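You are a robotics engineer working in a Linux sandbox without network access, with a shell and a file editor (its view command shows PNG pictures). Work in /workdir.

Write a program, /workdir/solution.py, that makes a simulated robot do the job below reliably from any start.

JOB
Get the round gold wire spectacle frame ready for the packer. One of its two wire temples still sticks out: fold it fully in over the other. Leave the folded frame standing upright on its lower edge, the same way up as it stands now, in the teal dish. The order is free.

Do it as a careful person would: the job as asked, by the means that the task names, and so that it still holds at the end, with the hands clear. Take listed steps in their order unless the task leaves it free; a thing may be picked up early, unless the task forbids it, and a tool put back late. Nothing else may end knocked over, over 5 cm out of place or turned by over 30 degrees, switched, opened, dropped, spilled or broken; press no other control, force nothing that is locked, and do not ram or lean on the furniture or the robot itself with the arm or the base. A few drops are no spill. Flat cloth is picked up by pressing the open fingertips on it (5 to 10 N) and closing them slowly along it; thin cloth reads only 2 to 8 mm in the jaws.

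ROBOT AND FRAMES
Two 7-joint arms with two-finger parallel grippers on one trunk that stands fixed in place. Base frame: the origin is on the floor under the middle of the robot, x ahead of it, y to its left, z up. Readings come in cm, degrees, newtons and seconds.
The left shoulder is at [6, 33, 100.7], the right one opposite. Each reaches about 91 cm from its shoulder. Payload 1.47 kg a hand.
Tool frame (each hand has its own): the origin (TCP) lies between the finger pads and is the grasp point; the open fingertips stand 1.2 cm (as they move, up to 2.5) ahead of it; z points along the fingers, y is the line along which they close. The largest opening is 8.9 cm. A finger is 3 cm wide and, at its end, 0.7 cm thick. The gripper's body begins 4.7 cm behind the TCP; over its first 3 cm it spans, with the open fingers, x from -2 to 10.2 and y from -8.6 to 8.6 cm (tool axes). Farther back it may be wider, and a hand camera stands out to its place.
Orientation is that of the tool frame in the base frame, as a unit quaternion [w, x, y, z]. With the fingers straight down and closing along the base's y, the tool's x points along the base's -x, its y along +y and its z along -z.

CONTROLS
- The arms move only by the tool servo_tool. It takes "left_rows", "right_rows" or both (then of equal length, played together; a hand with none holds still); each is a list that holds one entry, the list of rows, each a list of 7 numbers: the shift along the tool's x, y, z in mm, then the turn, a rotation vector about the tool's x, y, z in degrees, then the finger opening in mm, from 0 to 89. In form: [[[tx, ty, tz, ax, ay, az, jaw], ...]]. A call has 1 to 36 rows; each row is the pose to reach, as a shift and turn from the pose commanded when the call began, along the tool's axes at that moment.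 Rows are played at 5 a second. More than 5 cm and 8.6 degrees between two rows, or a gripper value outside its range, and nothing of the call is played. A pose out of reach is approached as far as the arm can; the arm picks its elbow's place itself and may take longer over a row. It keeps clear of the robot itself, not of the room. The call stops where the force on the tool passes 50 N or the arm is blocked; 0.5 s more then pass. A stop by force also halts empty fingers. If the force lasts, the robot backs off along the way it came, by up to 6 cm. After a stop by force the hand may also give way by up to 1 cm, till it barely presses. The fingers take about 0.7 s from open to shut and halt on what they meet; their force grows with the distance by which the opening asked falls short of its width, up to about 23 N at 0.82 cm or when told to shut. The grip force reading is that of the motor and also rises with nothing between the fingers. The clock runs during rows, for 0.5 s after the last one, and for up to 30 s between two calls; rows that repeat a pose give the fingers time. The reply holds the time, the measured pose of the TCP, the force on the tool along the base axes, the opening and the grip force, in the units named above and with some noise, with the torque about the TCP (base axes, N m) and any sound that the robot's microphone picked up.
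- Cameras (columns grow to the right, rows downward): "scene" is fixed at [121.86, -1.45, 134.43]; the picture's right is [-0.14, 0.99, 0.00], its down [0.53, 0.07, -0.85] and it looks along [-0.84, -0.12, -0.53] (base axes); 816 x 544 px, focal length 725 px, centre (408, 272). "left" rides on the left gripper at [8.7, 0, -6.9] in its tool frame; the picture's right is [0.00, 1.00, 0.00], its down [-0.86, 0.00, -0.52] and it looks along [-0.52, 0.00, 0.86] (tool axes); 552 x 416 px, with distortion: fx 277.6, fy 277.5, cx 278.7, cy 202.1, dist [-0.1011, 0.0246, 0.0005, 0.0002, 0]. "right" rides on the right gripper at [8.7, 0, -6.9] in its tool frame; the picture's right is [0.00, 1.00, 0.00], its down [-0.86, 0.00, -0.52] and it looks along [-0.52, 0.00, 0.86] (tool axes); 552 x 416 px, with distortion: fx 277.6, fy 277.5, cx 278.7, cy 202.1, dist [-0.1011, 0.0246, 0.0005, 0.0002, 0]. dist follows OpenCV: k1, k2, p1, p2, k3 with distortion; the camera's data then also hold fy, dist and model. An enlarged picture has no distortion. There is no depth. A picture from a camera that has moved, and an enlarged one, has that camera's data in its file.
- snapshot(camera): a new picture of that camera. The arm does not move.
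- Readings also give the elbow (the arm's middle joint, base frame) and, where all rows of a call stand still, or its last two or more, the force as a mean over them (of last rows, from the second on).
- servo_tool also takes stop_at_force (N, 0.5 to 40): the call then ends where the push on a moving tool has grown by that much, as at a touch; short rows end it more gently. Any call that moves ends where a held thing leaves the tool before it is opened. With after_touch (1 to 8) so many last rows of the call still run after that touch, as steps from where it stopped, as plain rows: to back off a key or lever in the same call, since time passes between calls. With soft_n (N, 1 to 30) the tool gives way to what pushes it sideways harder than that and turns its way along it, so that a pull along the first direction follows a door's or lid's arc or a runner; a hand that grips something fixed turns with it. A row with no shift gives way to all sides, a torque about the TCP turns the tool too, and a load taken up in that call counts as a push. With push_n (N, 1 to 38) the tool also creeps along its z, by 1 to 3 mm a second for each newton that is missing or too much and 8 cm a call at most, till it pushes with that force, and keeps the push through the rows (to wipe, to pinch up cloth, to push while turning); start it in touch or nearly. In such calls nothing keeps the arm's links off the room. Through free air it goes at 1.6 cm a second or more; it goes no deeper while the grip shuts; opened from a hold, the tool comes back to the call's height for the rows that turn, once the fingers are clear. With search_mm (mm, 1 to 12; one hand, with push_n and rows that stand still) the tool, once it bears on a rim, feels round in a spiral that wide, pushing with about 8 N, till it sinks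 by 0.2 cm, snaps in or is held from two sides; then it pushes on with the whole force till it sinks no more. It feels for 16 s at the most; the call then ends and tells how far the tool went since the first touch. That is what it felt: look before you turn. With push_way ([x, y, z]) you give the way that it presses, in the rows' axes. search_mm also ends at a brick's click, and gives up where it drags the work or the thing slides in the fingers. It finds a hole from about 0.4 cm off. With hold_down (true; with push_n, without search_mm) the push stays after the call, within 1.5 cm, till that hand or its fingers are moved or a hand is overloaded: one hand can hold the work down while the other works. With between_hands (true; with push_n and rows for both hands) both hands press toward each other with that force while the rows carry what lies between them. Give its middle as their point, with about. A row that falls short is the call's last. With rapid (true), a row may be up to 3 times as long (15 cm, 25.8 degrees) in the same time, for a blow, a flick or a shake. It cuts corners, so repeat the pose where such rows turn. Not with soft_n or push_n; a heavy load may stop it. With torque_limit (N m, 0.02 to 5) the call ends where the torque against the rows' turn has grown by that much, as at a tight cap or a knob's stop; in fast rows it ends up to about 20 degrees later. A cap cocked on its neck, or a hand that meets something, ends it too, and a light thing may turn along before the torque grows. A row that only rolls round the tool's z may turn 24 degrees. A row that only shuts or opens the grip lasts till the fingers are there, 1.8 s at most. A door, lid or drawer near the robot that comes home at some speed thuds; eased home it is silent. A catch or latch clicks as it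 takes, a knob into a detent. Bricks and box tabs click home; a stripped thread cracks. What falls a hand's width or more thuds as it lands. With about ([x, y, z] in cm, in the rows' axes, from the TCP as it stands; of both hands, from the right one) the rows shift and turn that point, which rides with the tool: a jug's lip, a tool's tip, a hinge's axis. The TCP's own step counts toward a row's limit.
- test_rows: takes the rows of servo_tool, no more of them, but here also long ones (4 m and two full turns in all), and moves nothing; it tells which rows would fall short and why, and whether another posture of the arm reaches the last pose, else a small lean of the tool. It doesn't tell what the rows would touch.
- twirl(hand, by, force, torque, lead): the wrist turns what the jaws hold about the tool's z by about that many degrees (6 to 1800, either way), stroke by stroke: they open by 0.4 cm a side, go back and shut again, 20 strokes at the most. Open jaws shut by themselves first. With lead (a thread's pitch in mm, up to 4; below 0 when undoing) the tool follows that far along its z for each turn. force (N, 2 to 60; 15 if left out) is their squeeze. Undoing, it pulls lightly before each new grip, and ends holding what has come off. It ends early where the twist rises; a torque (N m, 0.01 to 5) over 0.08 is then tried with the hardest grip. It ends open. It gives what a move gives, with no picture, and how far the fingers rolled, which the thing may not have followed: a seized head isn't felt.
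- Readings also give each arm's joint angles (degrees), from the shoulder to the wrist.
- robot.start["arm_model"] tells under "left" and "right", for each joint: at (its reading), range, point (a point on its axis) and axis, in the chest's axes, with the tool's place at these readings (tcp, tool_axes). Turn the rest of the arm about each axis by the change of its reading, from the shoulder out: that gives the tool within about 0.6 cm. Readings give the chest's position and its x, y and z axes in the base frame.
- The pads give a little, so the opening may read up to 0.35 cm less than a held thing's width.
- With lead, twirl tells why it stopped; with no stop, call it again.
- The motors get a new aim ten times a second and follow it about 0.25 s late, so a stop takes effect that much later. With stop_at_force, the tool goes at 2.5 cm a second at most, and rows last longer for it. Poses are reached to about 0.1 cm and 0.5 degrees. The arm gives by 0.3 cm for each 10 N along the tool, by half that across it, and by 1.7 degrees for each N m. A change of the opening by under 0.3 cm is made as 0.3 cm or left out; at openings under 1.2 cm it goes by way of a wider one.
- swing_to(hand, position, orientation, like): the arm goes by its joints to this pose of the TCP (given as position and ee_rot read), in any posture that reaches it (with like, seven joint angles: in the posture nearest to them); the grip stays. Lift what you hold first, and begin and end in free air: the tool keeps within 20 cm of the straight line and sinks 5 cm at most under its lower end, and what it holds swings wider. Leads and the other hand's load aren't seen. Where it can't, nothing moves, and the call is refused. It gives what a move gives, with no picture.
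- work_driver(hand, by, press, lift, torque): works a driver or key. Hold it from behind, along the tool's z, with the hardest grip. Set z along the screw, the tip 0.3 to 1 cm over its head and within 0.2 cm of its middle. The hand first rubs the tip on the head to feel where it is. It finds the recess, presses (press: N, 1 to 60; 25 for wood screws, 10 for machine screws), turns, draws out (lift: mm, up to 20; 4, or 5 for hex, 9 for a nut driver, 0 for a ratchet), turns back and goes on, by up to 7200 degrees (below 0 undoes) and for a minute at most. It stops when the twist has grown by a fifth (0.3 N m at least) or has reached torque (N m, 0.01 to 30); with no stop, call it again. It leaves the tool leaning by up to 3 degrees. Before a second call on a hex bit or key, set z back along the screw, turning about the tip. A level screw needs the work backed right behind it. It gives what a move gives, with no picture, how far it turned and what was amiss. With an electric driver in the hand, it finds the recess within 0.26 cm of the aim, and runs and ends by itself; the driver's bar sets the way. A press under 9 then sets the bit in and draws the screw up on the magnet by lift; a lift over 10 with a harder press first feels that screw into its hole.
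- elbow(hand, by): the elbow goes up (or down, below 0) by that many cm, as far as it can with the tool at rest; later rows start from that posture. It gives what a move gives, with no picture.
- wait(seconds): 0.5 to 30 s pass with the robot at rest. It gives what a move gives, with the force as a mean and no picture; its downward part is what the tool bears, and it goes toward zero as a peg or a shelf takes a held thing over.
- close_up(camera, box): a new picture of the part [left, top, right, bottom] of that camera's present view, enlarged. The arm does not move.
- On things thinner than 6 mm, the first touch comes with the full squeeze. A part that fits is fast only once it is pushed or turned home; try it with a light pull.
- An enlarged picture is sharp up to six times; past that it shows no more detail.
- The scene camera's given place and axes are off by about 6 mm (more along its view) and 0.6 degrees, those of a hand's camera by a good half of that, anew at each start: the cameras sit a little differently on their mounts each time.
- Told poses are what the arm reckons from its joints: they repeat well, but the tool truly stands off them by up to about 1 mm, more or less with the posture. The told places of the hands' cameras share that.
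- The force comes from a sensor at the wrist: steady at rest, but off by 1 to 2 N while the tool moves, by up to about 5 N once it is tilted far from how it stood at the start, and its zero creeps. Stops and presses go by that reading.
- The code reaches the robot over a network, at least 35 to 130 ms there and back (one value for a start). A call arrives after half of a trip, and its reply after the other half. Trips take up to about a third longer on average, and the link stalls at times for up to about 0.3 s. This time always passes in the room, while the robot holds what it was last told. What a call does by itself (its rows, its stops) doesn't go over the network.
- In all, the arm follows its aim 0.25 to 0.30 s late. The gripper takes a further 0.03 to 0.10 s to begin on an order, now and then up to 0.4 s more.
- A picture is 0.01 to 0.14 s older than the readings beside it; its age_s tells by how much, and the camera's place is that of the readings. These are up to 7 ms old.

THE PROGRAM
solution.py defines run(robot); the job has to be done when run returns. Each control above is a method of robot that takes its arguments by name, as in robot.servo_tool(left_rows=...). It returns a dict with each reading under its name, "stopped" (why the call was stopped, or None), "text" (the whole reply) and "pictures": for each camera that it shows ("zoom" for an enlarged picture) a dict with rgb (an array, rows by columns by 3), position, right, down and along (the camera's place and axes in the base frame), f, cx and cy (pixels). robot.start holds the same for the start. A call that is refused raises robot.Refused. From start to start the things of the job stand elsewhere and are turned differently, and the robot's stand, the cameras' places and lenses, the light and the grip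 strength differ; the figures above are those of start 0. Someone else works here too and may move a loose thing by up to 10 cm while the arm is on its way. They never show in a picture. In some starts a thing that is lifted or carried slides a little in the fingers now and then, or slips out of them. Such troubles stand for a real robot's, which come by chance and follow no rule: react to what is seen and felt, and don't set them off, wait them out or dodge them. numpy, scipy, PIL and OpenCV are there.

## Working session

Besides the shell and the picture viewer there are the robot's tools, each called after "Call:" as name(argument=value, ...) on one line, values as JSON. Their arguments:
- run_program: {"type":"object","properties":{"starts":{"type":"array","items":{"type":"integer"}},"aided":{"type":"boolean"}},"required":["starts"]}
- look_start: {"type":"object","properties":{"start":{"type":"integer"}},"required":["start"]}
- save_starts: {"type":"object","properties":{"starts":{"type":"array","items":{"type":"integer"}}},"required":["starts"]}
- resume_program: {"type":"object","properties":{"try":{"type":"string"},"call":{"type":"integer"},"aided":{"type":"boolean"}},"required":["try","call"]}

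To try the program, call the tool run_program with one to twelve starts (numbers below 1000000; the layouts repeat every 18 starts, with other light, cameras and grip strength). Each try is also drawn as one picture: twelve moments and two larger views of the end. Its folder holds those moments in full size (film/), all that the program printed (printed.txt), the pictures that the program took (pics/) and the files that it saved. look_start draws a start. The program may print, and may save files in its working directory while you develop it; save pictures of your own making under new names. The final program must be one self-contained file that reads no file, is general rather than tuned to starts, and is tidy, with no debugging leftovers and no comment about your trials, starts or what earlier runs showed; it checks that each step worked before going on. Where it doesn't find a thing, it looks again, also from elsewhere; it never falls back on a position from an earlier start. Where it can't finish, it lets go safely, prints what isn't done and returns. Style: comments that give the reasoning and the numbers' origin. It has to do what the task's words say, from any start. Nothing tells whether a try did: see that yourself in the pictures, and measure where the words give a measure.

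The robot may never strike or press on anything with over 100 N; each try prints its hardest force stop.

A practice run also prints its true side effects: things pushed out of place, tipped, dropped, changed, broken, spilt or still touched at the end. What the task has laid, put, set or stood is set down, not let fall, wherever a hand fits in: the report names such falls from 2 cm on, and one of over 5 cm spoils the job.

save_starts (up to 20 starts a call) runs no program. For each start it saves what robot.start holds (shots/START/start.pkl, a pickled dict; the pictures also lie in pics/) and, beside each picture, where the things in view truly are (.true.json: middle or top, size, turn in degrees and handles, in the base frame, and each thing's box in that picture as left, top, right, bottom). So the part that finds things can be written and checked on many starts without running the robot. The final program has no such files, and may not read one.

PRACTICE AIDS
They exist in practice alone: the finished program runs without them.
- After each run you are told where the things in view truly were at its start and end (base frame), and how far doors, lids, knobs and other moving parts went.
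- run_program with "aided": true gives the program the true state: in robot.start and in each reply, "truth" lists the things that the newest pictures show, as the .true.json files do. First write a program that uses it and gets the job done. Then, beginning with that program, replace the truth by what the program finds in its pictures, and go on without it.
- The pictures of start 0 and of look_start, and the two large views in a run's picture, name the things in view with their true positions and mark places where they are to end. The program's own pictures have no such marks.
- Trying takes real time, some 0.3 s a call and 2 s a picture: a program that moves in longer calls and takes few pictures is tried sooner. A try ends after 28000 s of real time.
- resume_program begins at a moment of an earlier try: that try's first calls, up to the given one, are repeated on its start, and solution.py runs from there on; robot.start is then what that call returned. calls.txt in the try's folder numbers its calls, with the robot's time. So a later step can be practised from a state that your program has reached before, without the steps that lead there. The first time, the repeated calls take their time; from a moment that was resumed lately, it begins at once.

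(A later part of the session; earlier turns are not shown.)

View /workdir/my/final_ends.png

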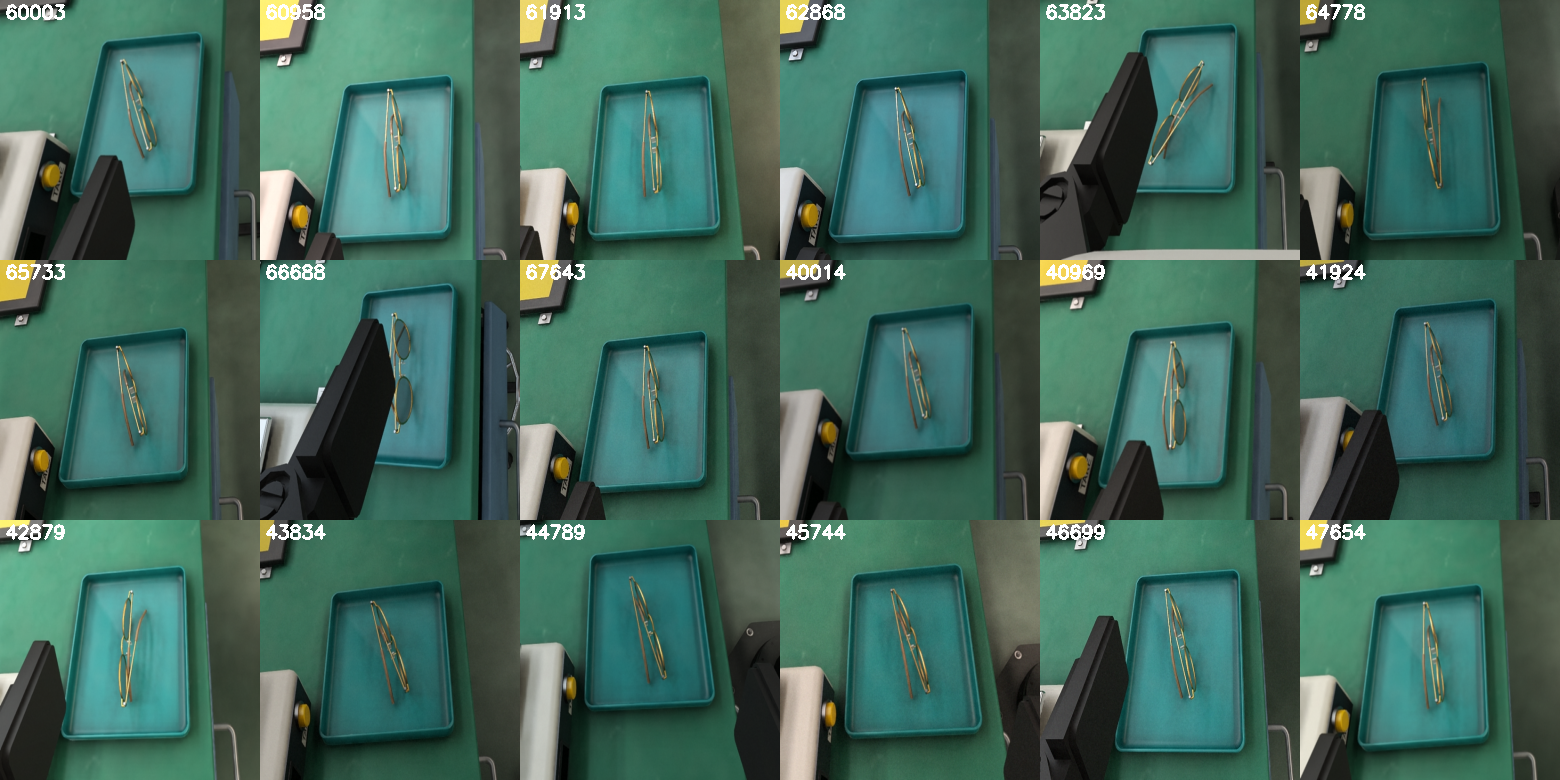

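```bash
cd /workdir && md5sum solution.py && python3 -m py_compile solution.py && wc -l solution.py && grep -nE "open\(|pickle|truth|np\.load|imread|imwrite|\.save\(" solution.py; sed -n 1,45p solution.py
```

```text
c0cf9d3ab0477a06dca6f0509caeef5b  solution.py
1318 solution.py
"""Fold the open temple of a wire spectacle frame and stand the frame upright in the teal dish.

One hand pinches the lens on the folded side and holds the frame just clear of the bench while the
other sweeps the open temple in with its shut fingers. The first hand then carries the frame low
into the dish and sets it down by touch. A frame that lies flat is first stood up, by passing it from
hand to hand. Every round starts with a fresh look at the bench and does whatever is still missing,
so the same loop checks the result and recovers from a slip or from a thing that was moved.

Lengths are in cm and angles in degrees; jaw openings are in mm, as the robot takes them. A pose is
a 4 x 4 matrix in the base frame; most helpers also take stacks of them.
"""
from collections import namedtuple
from contextlib import suppress
from itertools import islice, product

import cv2
import numpy as np
from scipy import linalg, ndimage, optimize
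from scipy.spatial import cKDTree
from scipy.spatial.transform import Rotation


class Setback(Exception):
    """A step did not work out: let go, look again and plan anew."""


# ---------------------------------------------------------------------------------------- geometry

X, Y, Z = np.eye(3)
inverse = np.linalg.inv


def unit(vector):
    return np.asarray(vector, float) / np.linalg.norm(vector, axis=-1, keepdims=True)


def wrap(angle):
    return (angle + 180) % 360 - 180


def shift(vector):
    pose = np.tile(np.eye(4), np.shape(vector)[:-1] + (1, 1))
    pose[..., :3, 3] = vector
    return pose
```

View /workdir/my/final_ends.png

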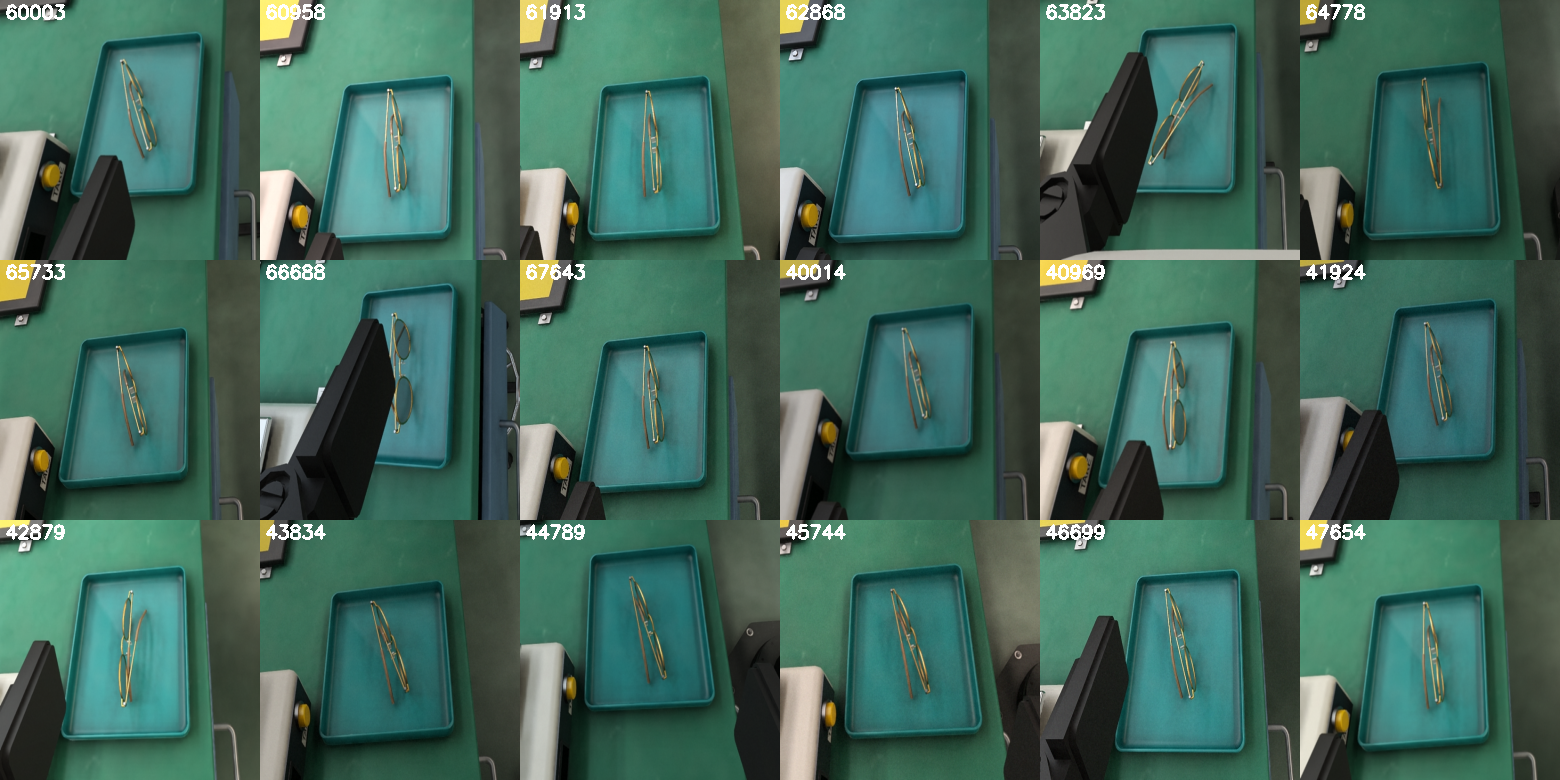

